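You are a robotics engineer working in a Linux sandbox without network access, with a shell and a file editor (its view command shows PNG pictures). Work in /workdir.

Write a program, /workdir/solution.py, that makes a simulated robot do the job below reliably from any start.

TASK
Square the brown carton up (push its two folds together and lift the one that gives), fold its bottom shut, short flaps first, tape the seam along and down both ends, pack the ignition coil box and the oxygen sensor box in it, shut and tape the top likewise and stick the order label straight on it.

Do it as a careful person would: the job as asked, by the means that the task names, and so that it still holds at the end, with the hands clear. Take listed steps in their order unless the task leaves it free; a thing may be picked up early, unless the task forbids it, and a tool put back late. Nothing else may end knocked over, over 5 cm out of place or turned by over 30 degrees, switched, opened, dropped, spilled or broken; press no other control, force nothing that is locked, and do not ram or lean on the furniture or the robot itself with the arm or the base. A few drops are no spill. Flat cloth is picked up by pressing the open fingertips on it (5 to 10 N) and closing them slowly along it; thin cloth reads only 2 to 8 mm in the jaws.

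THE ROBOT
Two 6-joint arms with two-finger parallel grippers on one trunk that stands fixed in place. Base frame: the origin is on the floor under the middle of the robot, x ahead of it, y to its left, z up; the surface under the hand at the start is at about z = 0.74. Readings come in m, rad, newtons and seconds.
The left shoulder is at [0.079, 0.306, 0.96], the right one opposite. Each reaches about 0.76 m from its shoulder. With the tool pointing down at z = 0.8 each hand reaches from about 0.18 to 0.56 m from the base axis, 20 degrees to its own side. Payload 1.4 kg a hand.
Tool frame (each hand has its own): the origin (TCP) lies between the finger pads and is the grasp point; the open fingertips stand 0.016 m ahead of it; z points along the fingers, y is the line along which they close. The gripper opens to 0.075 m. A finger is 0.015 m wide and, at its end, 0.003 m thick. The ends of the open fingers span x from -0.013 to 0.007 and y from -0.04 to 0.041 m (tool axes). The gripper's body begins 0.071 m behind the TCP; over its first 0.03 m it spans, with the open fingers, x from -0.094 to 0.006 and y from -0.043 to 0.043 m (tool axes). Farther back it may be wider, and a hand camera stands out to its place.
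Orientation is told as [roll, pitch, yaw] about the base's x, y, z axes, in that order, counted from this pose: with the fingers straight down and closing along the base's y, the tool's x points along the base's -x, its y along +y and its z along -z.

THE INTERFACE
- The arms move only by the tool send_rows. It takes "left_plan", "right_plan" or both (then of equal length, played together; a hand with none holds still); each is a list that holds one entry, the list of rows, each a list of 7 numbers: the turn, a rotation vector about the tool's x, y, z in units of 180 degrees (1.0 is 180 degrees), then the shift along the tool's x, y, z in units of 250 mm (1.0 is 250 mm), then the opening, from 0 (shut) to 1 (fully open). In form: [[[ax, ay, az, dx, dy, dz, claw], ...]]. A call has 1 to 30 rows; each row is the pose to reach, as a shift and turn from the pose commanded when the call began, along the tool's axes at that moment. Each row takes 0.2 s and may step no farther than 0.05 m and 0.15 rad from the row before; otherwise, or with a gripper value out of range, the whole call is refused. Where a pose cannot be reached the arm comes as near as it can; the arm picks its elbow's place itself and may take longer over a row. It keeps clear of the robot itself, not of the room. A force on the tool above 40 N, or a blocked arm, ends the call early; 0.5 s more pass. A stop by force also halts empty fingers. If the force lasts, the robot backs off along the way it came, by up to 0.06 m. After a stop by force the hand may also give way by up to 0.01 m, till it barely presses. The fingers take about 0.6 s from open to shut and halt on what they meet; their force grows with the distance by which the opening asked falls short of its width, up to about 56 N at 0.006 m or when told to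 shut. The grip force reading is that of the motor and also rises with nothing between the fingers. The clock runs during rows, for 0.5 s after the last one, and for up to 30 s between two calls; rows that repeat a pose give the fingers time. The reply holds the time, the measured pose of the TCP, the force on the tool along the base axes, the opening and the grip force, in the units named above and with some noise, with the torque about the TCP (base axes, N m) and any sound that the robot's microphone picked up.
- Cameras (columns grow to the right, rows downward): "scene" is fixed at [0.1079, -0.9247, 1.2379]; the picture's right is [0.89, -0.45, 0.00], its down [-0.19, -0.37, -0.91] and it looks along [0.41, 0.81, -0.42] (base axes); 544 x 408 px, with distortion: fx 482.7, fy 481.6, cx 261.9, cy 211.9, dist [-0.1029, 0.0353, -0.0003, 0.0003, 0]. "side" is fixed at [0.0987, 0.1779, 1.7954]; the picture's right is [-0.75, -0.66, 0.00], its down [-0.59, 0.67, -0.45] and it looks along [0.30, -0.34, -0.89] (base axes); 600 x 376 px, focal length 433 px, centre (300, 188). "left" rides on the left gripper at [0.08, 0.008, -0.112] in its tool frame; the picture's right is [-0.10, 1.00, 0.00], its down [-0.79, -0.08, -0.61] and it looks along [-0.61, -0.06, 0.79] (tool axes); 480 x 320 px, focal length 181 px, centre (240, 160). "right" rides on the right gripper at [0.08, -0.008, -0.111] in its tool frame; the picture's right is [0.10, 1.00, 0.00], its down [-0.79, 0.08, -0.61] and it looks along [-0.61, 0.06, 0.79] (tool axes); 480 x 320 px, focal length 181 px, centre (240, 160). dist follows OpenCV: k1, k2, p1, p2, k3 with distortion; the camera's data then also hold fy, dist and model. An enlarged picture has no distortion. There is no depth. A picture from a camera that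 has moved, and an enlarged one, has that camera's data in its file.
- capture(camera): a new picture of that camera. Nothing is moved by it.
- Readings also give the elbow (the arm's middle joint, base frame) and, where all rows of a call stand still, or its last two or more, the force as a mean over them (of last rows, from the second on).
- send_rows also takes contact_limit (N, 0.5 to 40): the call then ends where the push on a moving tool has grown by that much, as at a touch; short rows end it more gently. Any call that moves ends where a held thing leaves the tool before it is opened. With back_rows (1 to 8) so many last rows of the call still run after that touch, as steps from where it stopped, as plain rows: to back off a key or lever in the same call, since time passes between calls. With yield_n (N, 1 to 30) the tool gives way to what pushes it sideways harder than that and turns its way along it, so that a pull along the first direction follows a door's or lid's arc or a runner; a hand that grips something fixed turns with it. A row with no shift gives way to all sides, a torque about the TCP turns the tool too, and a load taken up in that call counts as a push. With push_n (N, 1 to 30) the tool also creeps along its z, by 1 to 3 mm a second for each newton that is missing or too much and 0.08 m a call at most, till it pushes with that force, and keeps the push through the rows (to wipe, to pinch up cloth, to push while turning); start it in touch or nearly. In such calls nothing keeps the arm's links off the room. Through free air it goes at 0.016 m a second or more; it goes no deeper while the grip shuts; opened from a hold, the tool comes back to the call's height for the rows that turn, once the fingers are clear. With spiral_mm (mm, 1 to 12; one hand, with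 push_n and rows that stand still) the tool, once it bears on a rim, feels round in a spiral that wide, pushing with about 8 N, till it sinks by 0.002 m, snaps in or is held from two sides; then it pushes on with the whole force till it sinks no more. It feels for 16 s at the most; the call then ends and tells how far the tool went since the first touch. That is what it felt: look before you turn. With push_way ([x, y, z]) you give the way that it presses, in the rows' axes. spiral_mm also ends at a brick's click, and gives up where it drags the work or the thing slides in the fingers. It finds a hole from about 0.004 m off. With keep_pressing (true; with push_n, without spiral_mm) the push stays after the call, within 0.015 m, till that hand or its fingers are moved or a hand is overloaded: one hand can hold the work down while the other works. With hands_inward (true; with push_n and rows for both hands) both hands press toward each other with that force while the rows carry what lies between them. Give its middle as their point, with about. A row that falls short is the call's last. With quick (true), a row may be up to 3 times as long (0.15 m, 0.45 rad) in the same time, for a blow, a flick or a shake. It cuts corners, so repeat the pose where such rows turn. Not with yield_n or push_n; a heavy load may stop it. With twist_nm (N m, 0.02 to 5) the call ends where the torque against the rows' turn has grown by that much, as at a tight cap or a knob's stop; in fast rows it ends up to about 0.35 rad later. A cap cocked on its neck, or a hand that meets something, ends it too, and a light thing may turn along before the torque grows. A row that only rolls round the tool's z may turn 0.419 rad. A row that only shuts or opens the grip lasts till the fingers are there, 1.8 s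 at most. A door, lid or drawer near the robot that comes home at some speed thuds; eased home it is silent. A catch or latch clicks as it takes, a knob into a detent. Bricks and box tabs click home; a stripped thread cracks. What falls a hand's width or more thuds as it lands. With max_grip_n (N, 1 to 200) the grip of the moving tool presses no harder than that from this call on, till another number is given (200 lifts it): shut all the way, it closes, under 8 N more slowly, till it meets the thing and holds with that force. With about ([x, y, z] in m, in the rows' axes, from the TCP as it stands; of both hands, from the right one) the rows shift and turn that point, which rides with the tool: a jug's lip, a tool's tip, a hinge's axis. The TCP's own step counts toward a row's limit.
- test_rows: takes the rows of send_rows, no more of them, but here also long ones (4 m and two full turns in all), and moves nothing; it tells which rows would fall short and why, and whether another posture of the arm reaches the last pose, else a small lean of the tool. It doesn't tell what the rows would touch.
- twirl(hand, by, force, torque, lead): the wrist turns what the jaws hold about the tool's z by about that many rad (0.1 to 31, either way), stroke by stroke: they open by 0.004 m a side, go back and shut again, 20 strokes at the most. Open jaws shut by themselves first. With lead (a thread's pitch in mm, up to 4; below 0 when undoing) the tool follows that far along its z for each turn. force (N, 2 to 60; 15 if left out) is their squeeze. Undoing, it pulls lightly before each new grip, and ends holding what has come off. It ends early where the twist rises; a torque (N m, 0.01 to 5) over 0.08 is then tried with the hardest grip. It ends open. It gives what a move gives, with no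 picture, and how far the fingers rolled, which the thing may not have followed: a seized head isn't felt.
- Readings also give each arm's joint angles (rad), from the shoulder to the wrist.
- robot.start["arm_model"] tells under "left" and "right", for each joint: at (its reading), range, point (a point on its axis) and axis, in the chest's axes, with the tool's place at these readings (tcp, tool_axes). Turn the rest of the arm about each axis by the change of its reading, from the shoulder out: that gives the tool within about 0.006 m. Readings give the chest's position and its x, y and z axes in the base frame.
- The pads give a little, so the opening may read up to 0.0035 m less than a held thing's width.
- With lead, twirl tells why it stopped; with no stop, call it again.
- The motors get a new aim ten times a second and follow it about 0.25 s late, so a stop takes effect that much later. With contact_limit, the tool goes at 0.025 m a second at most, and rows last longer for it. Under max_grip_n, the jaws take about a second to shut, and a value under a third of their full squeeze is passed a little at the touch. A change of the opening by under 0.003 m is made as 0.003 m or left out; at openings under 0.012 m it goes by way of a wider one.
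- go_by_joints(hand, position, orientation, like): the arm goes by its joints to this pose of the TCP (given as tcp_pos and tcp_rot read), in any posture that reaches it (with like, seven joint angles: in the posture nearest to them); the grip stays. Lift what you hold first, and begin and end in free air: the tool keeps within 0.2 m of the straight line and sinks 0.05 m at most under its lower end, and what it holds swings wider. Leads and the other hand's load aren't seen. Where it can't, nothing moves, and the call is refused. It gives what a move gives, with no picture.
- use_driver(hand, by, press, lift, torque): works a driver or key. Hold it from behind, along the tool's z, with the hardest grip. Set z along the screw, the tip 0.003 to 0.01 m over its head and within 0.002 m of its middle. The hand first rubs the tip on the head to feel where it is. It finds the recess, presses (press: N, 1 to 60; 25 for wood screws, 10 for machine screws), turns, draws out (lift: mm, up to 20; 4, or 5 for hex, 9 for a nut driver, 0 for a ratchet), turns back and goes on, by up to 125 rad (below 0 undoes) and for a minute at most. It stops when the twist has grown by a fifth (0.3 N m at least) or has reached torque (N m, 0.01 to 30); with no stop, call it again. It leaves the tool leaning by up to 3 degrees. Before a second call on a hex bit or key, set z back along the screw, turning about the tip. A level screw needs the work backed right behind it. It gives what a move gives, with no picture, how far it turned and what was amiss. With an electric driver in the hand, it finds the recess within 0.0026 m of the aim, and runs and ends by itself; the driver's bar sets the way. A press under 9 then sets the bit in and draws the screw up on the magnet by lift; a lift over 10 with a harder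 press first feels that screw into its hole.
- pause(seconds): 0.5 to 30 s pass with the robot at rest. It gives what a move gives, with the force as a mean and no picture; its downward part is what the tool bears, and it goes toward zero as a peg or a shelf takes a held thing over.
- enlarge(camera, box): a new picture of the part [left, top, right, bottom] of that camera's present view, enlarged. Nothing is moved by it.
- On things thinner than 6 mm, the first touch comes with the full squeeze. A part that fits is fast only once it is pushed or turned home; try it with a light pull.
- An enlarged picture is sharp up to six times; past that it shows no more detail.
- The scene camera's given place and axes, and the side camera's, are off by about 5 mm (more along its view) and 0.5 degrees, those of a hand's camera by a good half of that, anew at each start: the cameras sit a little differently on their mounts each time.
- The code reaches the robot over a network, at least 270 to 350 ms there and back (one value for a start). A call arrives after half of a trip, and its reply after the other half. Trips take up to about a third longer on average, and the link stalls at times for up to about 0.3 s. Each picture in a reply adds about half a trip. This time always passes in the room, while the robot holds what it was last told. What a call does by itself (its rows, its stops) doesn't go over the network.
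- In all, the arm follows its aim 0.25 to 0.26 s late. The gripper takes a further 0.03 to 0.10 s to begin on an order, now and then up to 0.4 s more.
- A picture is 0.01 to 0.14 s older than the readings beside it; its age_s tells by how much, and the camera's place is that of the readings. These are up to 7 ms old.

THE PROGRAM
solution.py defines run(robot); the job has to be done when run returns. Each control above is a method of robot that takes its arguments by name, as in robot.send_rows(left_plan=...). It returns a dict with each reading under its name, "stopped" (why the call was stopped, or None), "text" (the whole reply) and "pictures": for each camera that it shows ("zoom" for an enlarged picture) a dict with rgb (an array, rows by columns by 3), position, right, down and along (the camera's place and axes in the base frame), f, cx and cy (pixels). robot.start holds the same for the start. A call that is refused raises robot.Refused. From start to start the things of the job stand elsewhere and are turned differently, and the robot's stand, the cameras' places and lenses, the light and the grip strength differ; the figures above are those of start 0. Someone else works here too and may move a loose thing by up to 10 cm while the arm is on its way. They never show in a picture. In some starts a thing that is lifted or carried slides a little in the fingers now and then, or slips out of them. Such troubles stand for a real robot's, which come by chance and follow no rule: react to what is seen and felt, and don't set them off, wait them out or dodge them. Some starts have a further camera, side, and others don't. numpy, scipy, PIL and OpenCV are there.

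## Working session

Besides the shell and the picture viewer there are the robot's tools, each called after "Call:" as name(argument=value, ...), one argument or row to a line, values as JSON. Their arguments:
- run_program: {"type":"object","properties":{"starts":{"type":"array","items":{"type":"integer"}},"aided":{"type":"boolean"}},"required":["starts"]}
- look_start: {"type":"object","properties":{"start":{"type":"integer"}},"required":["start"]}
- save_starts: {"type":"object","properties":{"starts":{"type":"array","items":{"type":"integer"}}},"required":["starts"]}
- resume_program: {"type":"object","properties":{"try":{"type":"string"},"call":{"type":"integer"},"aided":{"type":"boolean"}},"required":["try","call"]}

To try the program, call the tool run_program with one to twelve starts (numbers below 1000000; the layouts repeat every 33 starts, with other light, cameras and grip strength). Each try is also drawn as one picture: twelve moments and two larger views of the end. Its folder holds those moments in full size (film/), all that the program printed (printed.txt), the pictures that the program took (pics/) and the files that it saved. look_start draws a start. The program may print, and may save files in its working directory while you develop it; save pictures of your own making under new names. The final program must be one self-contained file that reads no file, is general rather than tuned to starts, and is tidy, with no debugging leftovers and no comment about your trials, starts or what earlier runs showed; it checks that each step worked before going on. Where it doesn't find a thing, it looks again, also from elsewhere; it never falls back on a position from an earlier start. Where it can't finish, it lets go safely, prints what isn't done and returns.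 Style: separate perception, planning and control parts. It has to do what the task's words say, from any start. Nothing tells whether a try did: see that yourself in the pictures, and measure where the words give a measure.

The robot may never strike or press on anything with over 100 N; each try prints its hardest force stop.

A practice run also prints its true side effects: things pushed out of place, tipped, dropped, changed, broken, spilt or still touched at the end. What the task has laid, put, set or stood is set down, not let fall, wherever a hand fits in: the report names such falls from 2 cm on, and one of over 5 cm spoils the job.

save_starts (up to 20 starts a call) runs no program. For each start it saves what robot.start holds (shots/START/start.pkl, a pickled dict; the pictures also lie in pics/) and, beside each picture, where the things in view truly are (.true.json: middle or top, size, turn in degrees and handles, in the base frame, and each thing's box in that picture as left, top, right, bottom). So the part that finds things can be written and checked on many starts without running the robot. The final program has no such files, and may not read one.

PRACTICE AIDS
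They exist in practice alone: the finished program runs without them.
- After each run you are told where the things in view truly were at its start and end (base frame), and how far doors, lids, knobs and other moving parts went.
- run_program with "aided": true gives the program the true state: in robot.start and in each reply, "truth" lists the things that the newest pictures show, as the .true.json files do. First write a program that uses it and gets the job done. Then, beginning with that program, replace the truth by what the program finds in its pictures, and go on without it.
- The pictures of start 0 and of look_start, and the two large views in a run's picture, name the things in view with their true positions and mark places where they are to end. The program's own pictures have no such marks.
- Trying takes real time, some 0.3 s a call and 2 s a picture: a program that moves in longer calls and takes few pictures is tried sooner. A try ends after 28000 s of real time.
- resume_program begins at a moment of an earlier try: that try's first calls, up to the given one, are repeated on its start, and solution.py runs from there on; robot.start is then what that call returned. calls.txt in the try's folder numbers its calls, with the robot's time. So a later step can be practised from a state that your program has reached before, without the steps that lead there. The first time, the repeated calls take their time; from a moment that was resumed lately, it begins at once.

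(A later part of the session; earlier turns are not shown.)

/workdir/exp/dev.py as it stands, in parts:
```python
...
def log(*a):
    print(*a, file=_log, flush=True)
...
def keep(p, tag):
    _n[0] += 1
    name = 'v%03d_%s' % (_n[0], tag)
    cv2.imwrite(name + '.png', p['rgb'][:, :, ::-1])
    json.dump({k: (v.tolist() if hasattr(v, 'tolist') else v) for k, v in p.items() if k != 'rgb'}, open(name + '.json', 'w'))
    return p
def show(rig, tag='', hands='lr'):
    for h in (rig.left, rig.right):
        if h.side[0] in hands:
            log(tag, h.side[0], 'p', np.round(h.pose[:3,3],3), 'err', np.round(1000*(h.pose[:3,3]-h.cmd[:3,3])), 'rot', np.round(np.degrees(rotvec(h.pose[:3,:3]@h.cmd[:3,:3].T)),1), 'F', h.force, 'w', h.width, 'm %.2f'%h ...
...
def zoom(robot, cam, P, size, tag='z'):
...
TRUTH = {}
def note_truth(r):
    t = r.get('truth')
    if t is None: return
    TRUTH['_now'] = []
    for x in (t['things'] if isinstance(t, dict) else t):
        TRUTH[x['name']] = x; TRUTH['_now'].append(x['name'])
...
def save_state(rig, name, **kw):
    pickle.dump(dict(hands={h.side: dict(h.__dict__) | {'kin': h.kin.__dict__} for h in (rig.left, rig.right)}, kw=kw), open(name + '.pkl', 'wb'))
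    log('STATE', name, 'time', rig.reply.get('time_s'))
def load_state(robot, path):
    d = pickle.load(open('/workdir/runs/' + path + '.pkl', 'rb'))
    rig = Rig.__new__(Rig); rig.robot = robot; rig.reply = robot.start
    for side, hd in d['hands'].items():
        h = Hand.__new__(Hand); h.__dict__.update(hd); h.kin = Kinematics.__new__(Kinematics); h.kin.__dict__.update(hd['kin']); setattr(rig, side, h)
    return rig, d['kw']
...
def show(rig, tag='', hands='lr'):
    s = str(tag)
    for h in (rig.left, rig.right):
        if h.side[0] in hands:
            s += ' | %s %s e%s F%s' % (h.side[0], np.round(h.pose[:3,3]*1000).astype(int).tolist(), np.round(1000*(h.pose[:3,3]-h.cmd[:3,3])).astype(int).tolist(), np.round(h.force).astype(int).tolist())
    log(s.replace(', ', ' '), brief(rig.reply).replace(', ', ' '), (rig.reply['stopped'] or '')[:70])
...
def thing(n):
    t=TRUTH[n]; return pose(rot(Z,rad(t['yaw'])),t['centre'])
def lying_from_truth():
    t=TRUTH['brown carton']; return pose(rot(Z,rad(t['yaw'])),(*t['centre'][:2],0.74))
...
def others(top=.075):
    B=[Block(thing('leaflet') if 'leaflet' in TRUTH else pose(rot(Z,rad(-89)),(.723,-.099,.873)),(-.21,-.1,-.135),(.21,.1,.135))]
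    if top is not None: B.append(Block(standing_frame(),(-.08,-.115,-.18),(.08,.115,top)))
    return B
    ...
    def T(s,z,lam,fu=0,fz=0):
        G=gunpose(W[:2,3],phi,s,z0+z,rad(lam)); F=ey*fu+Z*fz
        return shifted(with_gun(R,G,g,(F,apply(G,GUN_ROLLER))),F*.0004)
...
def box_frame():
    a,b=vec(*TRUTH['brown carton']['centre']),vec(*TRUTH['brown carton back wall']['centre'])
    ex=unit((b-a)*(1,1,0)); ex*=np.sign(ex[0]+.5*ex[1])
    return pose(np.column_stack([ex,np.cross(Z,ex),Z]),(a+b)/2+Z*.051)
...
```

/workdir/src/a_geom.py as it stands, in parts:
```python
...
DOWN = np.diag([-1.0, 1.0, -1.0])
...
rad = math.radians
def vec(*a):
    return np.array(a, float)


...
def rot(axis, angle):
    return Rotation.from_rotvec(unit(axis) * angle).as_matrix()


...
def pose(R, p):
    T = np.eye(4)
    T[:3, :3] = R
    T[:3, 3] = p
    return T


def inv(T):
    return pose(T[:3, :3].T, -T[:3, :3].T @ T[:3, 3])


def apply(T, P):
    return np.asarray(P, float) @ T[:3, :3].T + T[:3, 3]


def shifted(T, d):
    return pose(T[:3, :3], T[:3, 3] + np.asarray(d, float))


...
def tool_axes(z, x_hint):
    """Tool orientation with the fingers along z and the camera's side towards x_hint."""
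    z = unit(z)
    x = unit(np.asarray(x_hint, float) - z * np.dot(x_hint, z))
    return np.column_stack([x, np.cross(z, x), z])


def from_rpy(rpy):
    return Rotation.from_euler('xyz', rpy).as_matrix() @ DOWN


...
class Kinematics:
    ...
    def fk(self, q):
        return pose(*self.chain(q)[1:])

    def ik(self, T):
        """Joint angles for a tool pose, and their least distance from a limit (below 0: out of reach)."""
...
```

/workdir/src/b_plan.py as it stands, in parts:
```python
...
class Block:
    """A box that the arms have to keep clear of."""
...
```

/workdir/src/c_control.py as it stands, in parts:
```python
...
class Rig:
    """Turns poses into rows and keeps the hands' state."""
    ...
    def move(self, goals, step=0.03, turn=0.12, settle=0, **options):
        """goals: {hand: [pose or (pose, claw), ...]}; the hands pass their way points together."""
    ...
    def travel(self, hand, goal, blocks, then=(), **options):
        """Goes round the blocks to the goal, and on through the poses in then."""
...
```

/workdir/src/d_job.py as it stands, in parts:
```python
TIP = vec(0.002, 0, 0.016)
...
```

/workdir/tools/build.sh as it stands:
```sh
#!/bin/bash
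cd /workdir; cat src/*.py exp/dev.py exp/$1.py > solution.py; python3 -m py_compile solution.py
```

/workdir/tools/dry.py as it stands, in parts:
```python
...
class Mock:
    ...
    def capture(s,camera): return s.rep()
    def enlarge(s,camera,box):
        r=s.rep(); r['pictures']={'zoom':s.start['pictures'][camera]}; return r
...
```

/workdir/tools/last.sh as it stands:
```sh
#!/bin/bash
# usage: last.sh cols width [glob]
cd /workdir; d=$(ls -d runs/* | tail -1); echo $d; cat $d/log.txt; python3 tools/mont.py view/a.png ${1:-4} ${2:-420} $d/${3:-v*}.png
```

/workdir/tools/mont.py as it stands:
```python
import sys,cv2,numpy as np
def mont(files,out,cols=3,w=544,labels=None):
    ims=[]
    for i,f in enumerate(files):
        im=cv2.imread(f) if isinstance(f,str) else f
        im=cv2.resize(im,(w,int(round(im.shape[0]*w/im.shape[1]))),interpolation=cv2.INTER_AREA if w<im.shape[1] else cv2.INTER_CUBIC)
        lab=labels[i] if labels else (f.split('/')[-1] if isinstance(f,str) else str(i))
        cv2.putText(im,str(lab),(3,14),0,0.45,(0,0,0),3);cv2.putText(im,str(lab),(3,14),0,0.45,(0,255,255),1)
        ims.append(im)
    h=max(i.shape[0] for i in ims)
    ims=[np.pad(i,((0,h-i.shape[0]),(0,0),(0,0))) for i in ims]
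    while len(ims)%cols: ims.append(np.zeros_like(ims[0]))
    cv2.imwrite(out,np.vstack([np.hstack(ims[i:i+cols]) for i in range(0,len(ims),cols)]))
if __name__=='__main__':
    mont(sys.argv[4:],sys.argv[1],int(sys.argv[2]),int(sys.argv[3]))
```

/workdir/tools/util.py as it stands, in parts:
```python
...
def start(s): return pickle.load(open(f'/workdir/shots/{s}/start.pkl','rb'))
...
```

Call:
resume_program(
  try="051_start13",
  call=136,
  aided=true,
)

```text
start 13: the program ran to its end; ended at 462 s after 18 calls; force stops 0; side effects: wj label is still touched; picture: runs/052_start13/film.png
truly, at the start (base frame, m): brown carton middle [0.407, -0.147, 0.742], turned -106.0 degrees; ignition coil box middle [0.535, 0.071, 0.762], turned -91.0 degrees; brown carton inside top [0.364, -0.134, 0.818], turned -106.0 degrees; oxygen sensor box middle [0.316, 0.153, 0.76], turned 83.0 degrees; order label middle [0.425, 0.237, 0.815], turned -83.0 degrees; brown carton front bottom flap middle [0.322, -0.122, 0.742], turned to 0.0 degrees (shut 90.0, open 0.0); brown carton left bottom flap middle [0.334, -0.094, 0.748], turned to 0.0 degrees (shut 90.0, open 0.0); brown carton left wall middle [0.416, -0.118, 0.748], turned to 2.0 degrees (shut 90.0, open 0.0); brown carton back wall middle [0.365, -0.291, 0.751], turned to 178.0 degrees (shut 90.0, open 0.0); brown carton back bottom flap middle [0.28, -0.266, 0.751], turned to 0.0 degrees (shut 90.0, open 0.0); brown carton front top flap middle [0.492, -0.172, 0.742], turned to 0.0 degrees (shut 90.0, open 0.0); brown carton left top flap middle [0.497, -0.142, 0.748], turned to 0.0 degrees (shut 90.0, open 0.0); brown carton back top flap middle [0.45, -0.316, 0.751], turned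 to 0.0 degrees (shut 90.0, open 0.0); label feeder middle [0.458, 0.241, 0.777], turned -83.0 degrees; red tape gun middle [0.473, -0.476, 0.769], turned -15.0 degrees; leaflet middle [0.723, -0.099, 0.873], turned -89.0 degrees
truly, at the end (base frame, m): brown carton middle [0.31, -0.121, 0.866], turned -90.0 degrees; ignition coil box middle [0.319, 0.307, 0.762], turned -92.0 degrees; brown carton inside top [0.386, -0.121, 0.911], turned -90.0 degrees; oxygen sensor box middle [0.316, 0.153, 0.76], turned 83.0 degrees; order label middle [0.328, -0.009, 0.94], turned 177.0 degrees; brown carton right wall middle [0.386, -0.229, 0.866], turned to 89.6 degrees (shut 90.0, open 0.0); brown carton left bottom flap middle [0.387, -0.053, 0.913], turned to 89.9 degrees (shut 90.0, open 0.0); brown carton right bottom flap middle [0.386, -0.19, 0.913], turned to 89.9 degrees (shut 90.0, open 0.0); brown carton left wall middle [0.387, -0.015, 0.866], turned to 89.6 degrees (shut 90.0, open 0.0); brown carton front bottom flap middle [0.348, -0.121, 0.917], turned to 90.2 degrees (shut 90.0, open 0.0); brown carton back bottom flap middle [0.425, -0.122, 0.917], turned to 90.2 degrees (shut 90.0, open 0.0); brown carton back wall middle [0.463, -0.123, 0.866], turned to 90.4 degrees (shut 90.0, open 0.0); brown carton left top flap middle [0.387, -0.015, 0.782], turned to 1.0 degrees (shut 90.0, open 0.0); brown carton front top flap middle [0.31, -0.121, 0.778], turned to 0.7 degrees (shut 90.0, open 0.0); brown carton back top flap middle [0.463, -0.123, 0.778], turned to 0.9 degrees (shut 90.0, open 0.0); red tape gun middle [0.47, -0.596, 0.769], turned 33.0 degrees
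truly, parts that move: brown carton front bottom flap turns from 90 (shut) to 0 (open) degrees: 0 at the start, 0 to 90.2 on the way, 90.2 at the end; brown carton left bottom flap turns from 90 (shut) to 0 (open) degrees: 0 at the start, 0 to 89.9 on the way, 89.9 at the end; brown carton left wall turns from 90 (shut) to 0 (open) degrees: 2 at the start, 2 to 89.6 on the way, 89.6 at the end; brown carton back wall turns from 90 (shut) to 0 (open) degrees: 178 at the start, 90.4 to 178 on the way, 90.4 at the end; brown carton back bottom flap turns from 90 (shut) to 0 (open) degrees: 0 at the start, 0 to 90.2 on the way, 90.2 at the end; brown carton front top flap turns from 90 (shut) to 0 (open) degrees: 0 at the start, 0 to 0.9 on the way, 0.7 at the end; brown carton left top flap turns from 90 (shut) to 0 (open) degrees: 0 at the start, 0 to 1 on the way, 1 at the end; brown carton back top flap turns from 90 (shut) to 0 (open) degrees: 0 at the start, 0 to 1.2 on the way, 0.9 at the end
```

```bash
cd /workdir && tools/last.sh 3 480 | sed 's/C=.*//'
```

```text
runs/052_start13
    ([0.417, 0.233, 0.896], -81.0, 28, [0.871, 0.921])
[ 0.4035 -0.139   0.917 ]
      route left [0.076 0.071] 0.042
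pre | l [347 -60 998] e[2 2 -5] F[1 -2 0]  
    ([0.358, -0.062, 0.95], -169.0, 112, [0.916, 0.984])
0.045 | l [348 -67 986] e[3 -5 18] F[0 0 2]  
    ([0.362, -0.071, 0.945], -171.0, 105, [0.919, 0.972])
0.03 | l [346 -65 960] e[1 -3 7] F[0 1 1]  
    ([0.359, -0.056, 0.932], -171.0, 162, [0.919, 0.946])
0.018 | l [346 -66 952] e[1 -4 11] F[1 0 2]  
    ([0.361, -0.056, 0.928], -171.0, 169, [0.919, 0.938])
0.006 | l [348 -68 950] e[4 -6 21] F[0 0 2]  
    ([0.364, -0.06, 0.927], -171.0, 170, [0.919, 0.936])
    ([0.364, -0.06, 0.927], -171.0, 170, [0.919, 0.936])
open | l [348 -67 953] e[3 -5 18] F[-1 0 2]  
    ([0.364, -0.058, 0.929], -174.0, 179, [0.919, 0.94])
back | l [331 -42 954] e[3 -5 13] F[1 -1 0]  
    ([0.349, -0.032, 0.929], 180.0, 179, [0.919, 0.939])
away | l [312 -14 986] e[2 -2 3] F[1 -1 0]  
    ([0.328, -0.009, 0.94], 177.0, 110, [0.896, 0.983])
STATE laid time 461.8
```

View /workdir/view/a.png

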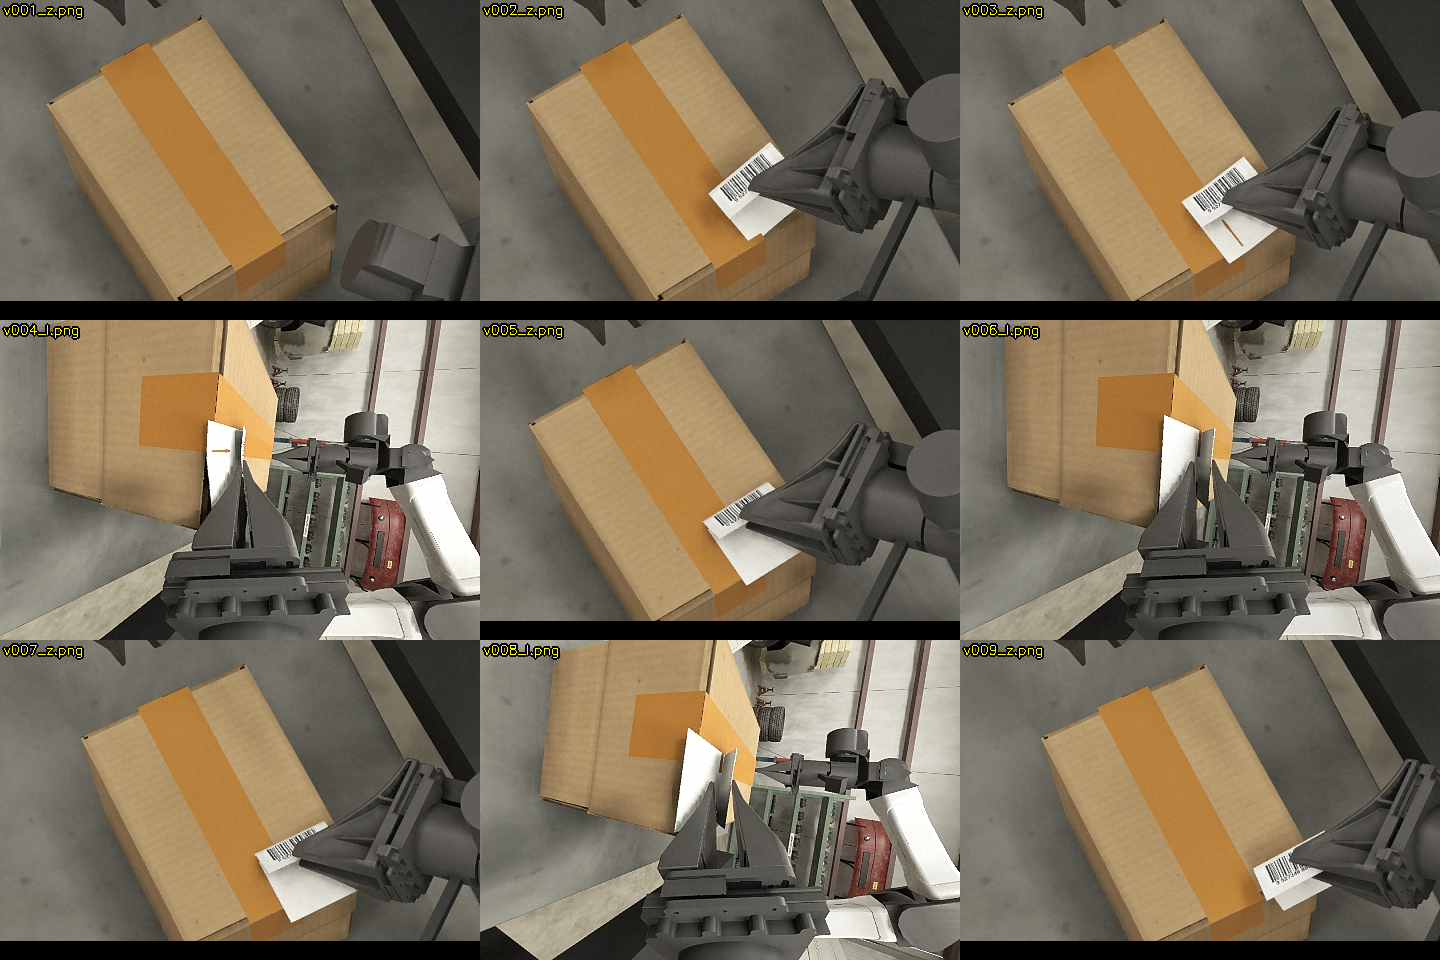

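```bash
cd /workdir
cat > exp/e23.py <<'E'
def lab():
    t=TRUTH.get('order label'); return t and (t['centre'],t['yaw'],t['tilt'],t.get('foot_top_z'))
def run(robot):
    global robot_; robot_=robot
    rig,kw=load_state(robot,'051_start13/label'); L,R=rig.left,rig.right
    look=lambda: (zoom(robot,'side',(.37,-.10,.92),0.22),log('   ',lab()))
    def side(): keep(robot.enlarge(camera='left',box=[150,40,330,160])['pictures']['zoom'],'l')
    look(); W=box_frame(); ex,ey=W[:3,0],W[:3,1]; log(W[:3,3])
    a=rot(Z,rad(30))@-ey
    def at(d,z,p=20,c=-1):
        o=tool_axes(a*math.cos(rad(p))-Z*math.sin(rad(p)),c*np.cross(a,Z))
        return pose(o,apply(W,(-.042,.08,0))-a*d+Z*z-o@TIP)
    B=others(.08)+[Block(thing('label feeder'),(-.06,-.06,-.04),(.06,.06,.1))]
    rig.move({L:[shifted(L.cmd,Z*.12)]})
    rig.travel(L,at(0,.13),B,[at(0,.08)]); show(rig,'pre','l'); look(); side()
    for z in (.06,.045,.03,.018,.006):
        rig.move({L:[at(0,z)]},step=.008); show(rig,z,'l'); log('   ',lab())
        if z in (.03,): side()
    look(); side()
    save_state(rig,'down')
    rig.move({L:[(shifted(at(0,.006),Z*.007),.2)]},step=.002); show(rig,'open','l'); side(); log('   ',lab())
    rig.move({L:[at(.03,.018)]},step=.005); show(rig,'back','l'); look(); side()
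    rig.move({L:[at(.06,.06)]},step=.01); show(rig,'away','l'); look(); side()
    save_state(rig,'laid')
E
tools/build.sh e23; python3 tools/dry.py 13 051_start13/label
```

```text
call ['136']
dry ok 21 calls 20 s
```

Call:
resume_program(
  try="051_start13",
  call=136,
  aided=true,
)

```text
start 13: the program ran to its end; ended at 466 s after 22 calls; force stops 0; side effects: none; picture: runs/053_start13/film.png
truly, at the start (base frame, m): brown carton middle [0.407, -0.147, 0.742], turned -106.0 degrees; ignition coil box middle [0.535, 0.071, 0.762], turned -91.0 degrees; brown carton inside top [0.364, -0.134, 0.818], turned -106.0 degrees; oxygen sensor box middle [0.316, 0.153, 0.76], turned 83.0 degrees; order label middle [0.425, 0.237, 0.815], turned -83.0 degrees; brown carton front bottom flap middle [0.322, -0.122, 0.742], turned to 0.0 degrees (shut 90.0, open 0.0); brown carton left bottom flap middle [0.334, -0.094, 0.748], turned to 0.0 degrees (shut 90.0, open 0.0); brown carton left wall middle [0.416, -0.118, 0.748], turned to 2.0 degrees (shut 90.0, open 0.0); brown carton back wall middle [0.365, -0.291, 0.751], turned to 178.0 degrees (shut 90.0, open 0.0); brown carton back bottom flap middle [0.28, -0.266, 0.751], turned to 0.0 degrees (shut 90.0, open 0.0); brown carton front top flap middle [0.492, -0.172, 0.742], turned to 0.0 degrees (shut 90.0, open 0.0); brown carton left top flap middle [0.497, -0.142, 0.748], turned to 0.0 degrees (shut 90.0, open 0.0); brown carton back top flap middle [0.45, -0.316, 0.751], turned to 0.0 degrees (shut 90.0, open 0.0); label feeder middle [0.458, 0.241, 0.777], turned -83.0 degrees; red tape gun middle [0.473, -0.476, 0.769], turned -15.0 degrees; leaflet middle [0.723, -0.099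, 0.873], turned -89.0 degrees
truly, at the end (base frame, m): brown carton middle [0.316, -0.126, 0.866], turned -84.0 degrees; ignition coil box middle [0.319, 0.307, 0.762], turned -92.0 degrees; brown carton inside top [0.392, -0.118, 0.911], turned -84.0 degrees; oxygen sensor box middle [0.316, 0.153, 0.76], turned 83.0 degrees; order label middle [0.356, -0.073, 0.919], turned -172.0 degrees; brown carton right wall middle [0.405, -0.224, 0.866], turned to 89.6 degrees (shut 90.0, open 0.0); brown carton left bottom flap middle [0.385, -0.05, 0.913], turned to 89.9 degrees (shut 90.0, open 0.0); brown carton right bottom flap middle [0.4, -0.186, 0.913], turned to 89.9 degrees (shut 90.0, open 0.0); brown carton left wall middle [0.381, -0.012, 0.866], turned to 89.6 degrees (shut 90.0, open 0.0); brown carton front bottom flap middle [0.354, -0.122, 0.917], turned to 90.2 degrees (shut 90.0, open 0.0); brown carton back bottom flap middle [0.431, -0.114, 0.917], turned to 90.2 degrees (shut 90.0, open 0.0); brown carton left top flap middle [0.381, -0.012, 0.782], turned to 1.0 degrees (shut 90.0, open 0.0); brown carton back wall middle [0.469, -0.11, 0.866], turned to 90.4 degrees (shut 90.0, open 0.0); brown carton front top flap middle [0.317, -0.126, 0.778], turned to 0.8 degrees (shut 90.0, open 0.0); brown carton back top flap middle [0.468, -0.11, 0.778], turned to 1.1 degrees (shut 90.0, open 0.0); label feeder middle [0.458, 0.241, 0.777], turned -83.0 degrees
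truly, parts that move: brown carton front bottom flap turns from 90 (shut) to 0 (open) degrees: 0 at the start, 0 to 90.2 on the way, 90.2 at the end; brown carton left bottom flap turns from 90 (shut) to 0 (open) degrees: 0 at the start, 0 to 89.9 on the way, 89.9 at the end; brown carton left wall turns from 90 (shut) to 0 (open) degrees: 2 at the start, 2 to 89.6 on the way, 89.6 at the end; brown carton back wall turns from 90 (shut) to 0 (open) degrees: 178 at the start, 90.4 to 178 on the way, 90.4 at the end; brown carton back bottom flap turns from 90 (shut) to 0 (open) degrees: 0 at the start, 0 to 90.2 on the way, 90.2 at the end; brown carton front top flap turns from 90 (shut) to 0 (open) degrees: 0 at the start, 0 to 0.9 on the way, 0.8 at the end; brown carton left top flap turns from 90 (shut) to 0 (open) degrees: 0 at the start, 0 to 1 on the way, 1 at the end; brown carton back top flap turns from 90 (shut) to 0 (open) degrees: 0 at the start, 0 to 1.2 on the way, 1.1 at the end
```

```bash
cd /workdir && tools/last.sh 4 400 | sed 's/C=.*//'
```

```text
runs/053_start13
    ([0.417, 0.233, 0.896], -81.0, 28, [0.871, 0.921])
[ 0.4035 -0.139   0.917 ]
      route left [0.108 0.041] 0.043
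pre | l [346 -50 1008] e[2 2 5] F[0 2 1]  
    ([0.366, -0.086, 0.964], -169.0, 32, [0.935, 0.993])
0.06 | l [345 -51 987] e[1 1 4] F[0 0 1]  
    ([0.366, -0.087, 0.946], -169.0, 29, [0.919, 0.973])
0.045 | l [345 -51 972] e[1 1 4] F[0 0 2]  
    ([0.368, -0.09, 0.938], -169.0, 21, [0.919, 0.958])
0.03 | l [345 -51 956] e[1 1 3] F[0 -1 2]  
    ([0.369, -0.091, 0.93], -170.0, 13, [0.919, 0.942])
0.018 | l [346 -53 952] e[2 -1 12] F[0 0 1]  
    ([0.371, -0.094, 0.928], -170.0, 11, [0.919, 0.938])
0.006 | l [349 -57 950] e[5 -5 22] F[-1 0 3]  
    ([0.374, -0.098, 0.927], -170.0, 10, [0.919, 0.936])
    ([0.374, -0.098, 0.927], -170.0, 10, [0.919, 0.936])
STATE down time 457.0
open | l [348 -56 952] e[4 -4 17] F[1 -2 1]  
    ([0.372, -0.096, 0.925], -173.0, 6, [0.919, 0.93])
back | l [332 -32 953] e[5 -5 12] F[1 -2 1]  
    ([0.356, -0.074, 0.925], -172.0, 6, [0.919, 0.93])
away | l [312 -5 985] e[2 -2 2] F[2 0 1]  
    ([0.356, -0.073, 0.919], -172.0, 2, [0.919, 0.92])
STATE laid time 465.2
```

View /workdir/view/a.png

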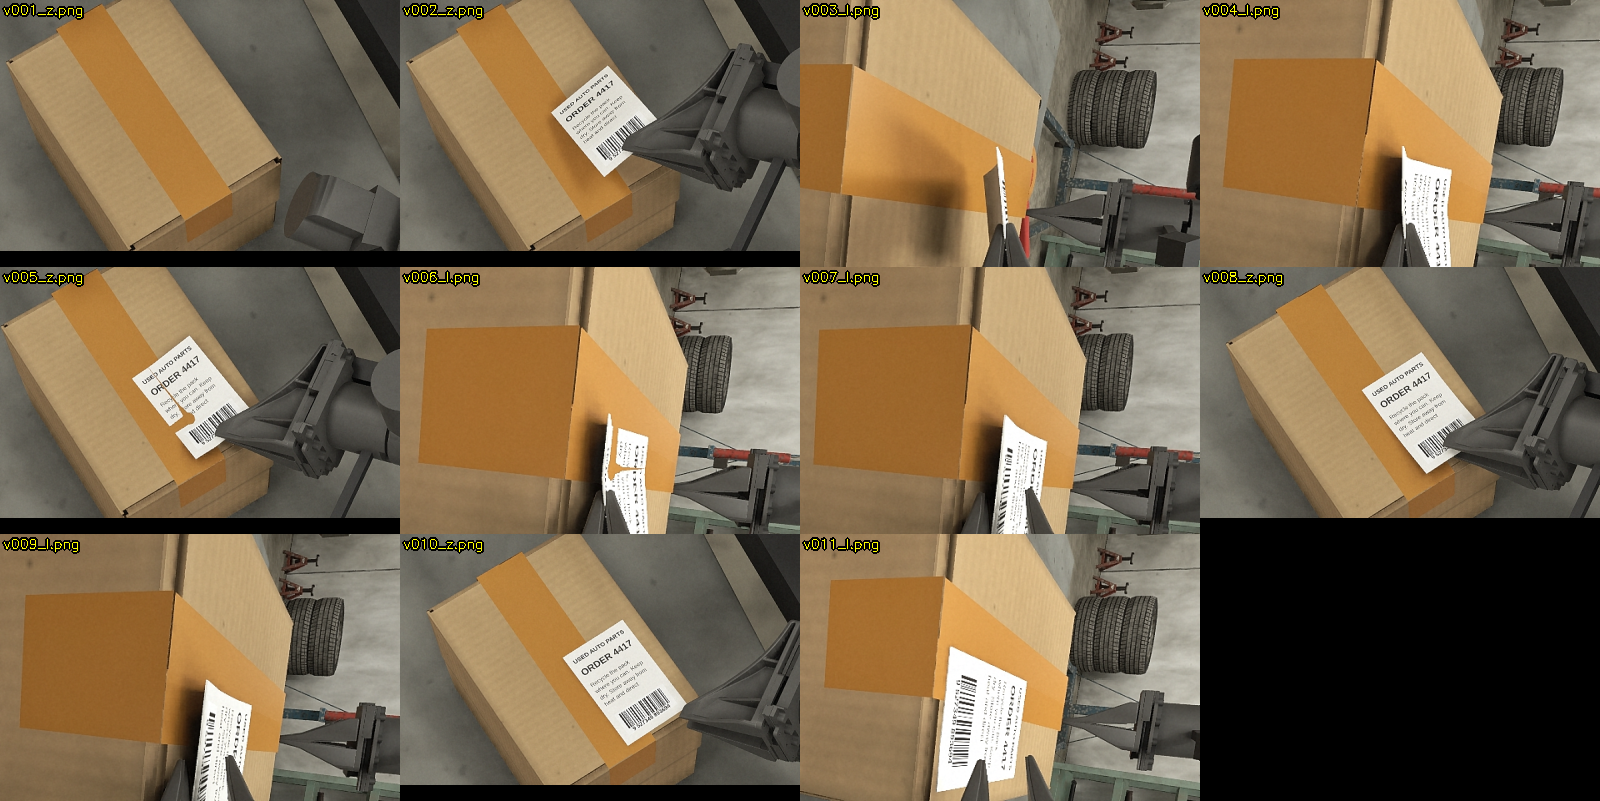

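```bash
cd /workdir
cat > exp/e24.py <<'E'
def run(robot):
    rig=Rig(robot); L,R=rig.left,rig.right; note_truth(robot.start); rng=np.random.default_rng(1)
    def blk(n,up=0):
        t=TRUTH[n]; h=vec(*t['size'])/2; return Block(thing(n),-h,h+Z*up)
    B=[Block(np.eye(4),(.15,-.9,.7),(.9,.6,.83)), blk('leaflet') if 'leaflet' in TRUTH else Block(np.eye(4),(.57,-.5,.7),(.9,.2,1.02))]
    C=lying_from_truth(); pts=apply(C,[(x,y,.01) for x in (-.105,.075,.255) for y in (-.126,.126)])
    park={h:pose(rot(Z,s*.6)@DOWN,(.27,s*.52,1.02)) for h,s in ((L,1),(R,-1))}
    for h in (L,R): rig.travel(h,park[h],B)
    data=[]
    def shot(cam):
        r=robot.capture(camera=cam); note_truth(r); data.append(dict(cam=cam,pic=r['pictures'][cam],r={k:v for k,v in r.items() if k not in('pictures','text','truth')},cmd={h.side:h.cmd for h in (L,R)}))
    shot('scene')
    if 'side' in robot.start['pictures']: shot('side')
    for h in (L,R):
        p=robot.start['pictures'][h.side]; T0=pose(from_rpy(robot.start[h.side+'_tcp_rot']),robot.start[h.side+'_tcp_pos'])
        M=inv(T0)@pose(np.column_stack([p['right'],p['down'],p['along']]),p['position'])
        room=rig.room(h,B); Q=[]
        while len(Q)<18:
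            q=rng.uniform(h.kin.range[:,0]+.15,h.kin.range[:,1]-.15); T=h.kin.fk(q)
            if not(.86<T[2,3]<1.1) or T[2,2]>-.1 or h.kin.ik(T)[1]<.15 or np.abs(h.kin.ik(T)[0]-q).max()>1e-3: continue
            c=apply(inv(T@M),pts); u=c[:,:2]/c[:,2:]*181
            seen=(c[:,2]>.05)&(abs(u[:,0])<230)&(abs(u[:,1])<150)&~((abs(u[:,0])<105)&(u[:,1]>-15))
            if seen.sum()>=4 and np.linalg.norm(c.mean(0))<.42 and room(q)[0]>.04: Q.append(q)
        q=h.kin.ik(h.cmd)[0]
        while Q:
            q=Q.pop(int(np.argmin([np.linalg.norm(q-x) for x in Q])))
            rig.travel(h,h.kin.fk(q),B,settle=2); shot(h.side)
        rig.travel(h,park[h],B)
    pickle.dump(dict(data=data,truth=TRUTH,start={k:v for k,v in robot.start.items() if k!='pictures'}),open('data.pkl','wb'))
E
tools/build.sh e24; time python3 tools/dry.py 5; grep -c route /tmp/dry/log.txt; grep '!!' /tmp/dry/log.txt; awk '/route/{print $NF}' /tmp/dry/log.txt | sort -n | head -3
```

```text
dry ok 81 calls 137 s
40
0.036
0.038
0.038
real	0m7.323s
user	0m7.278s
sys	0m0.156s
```

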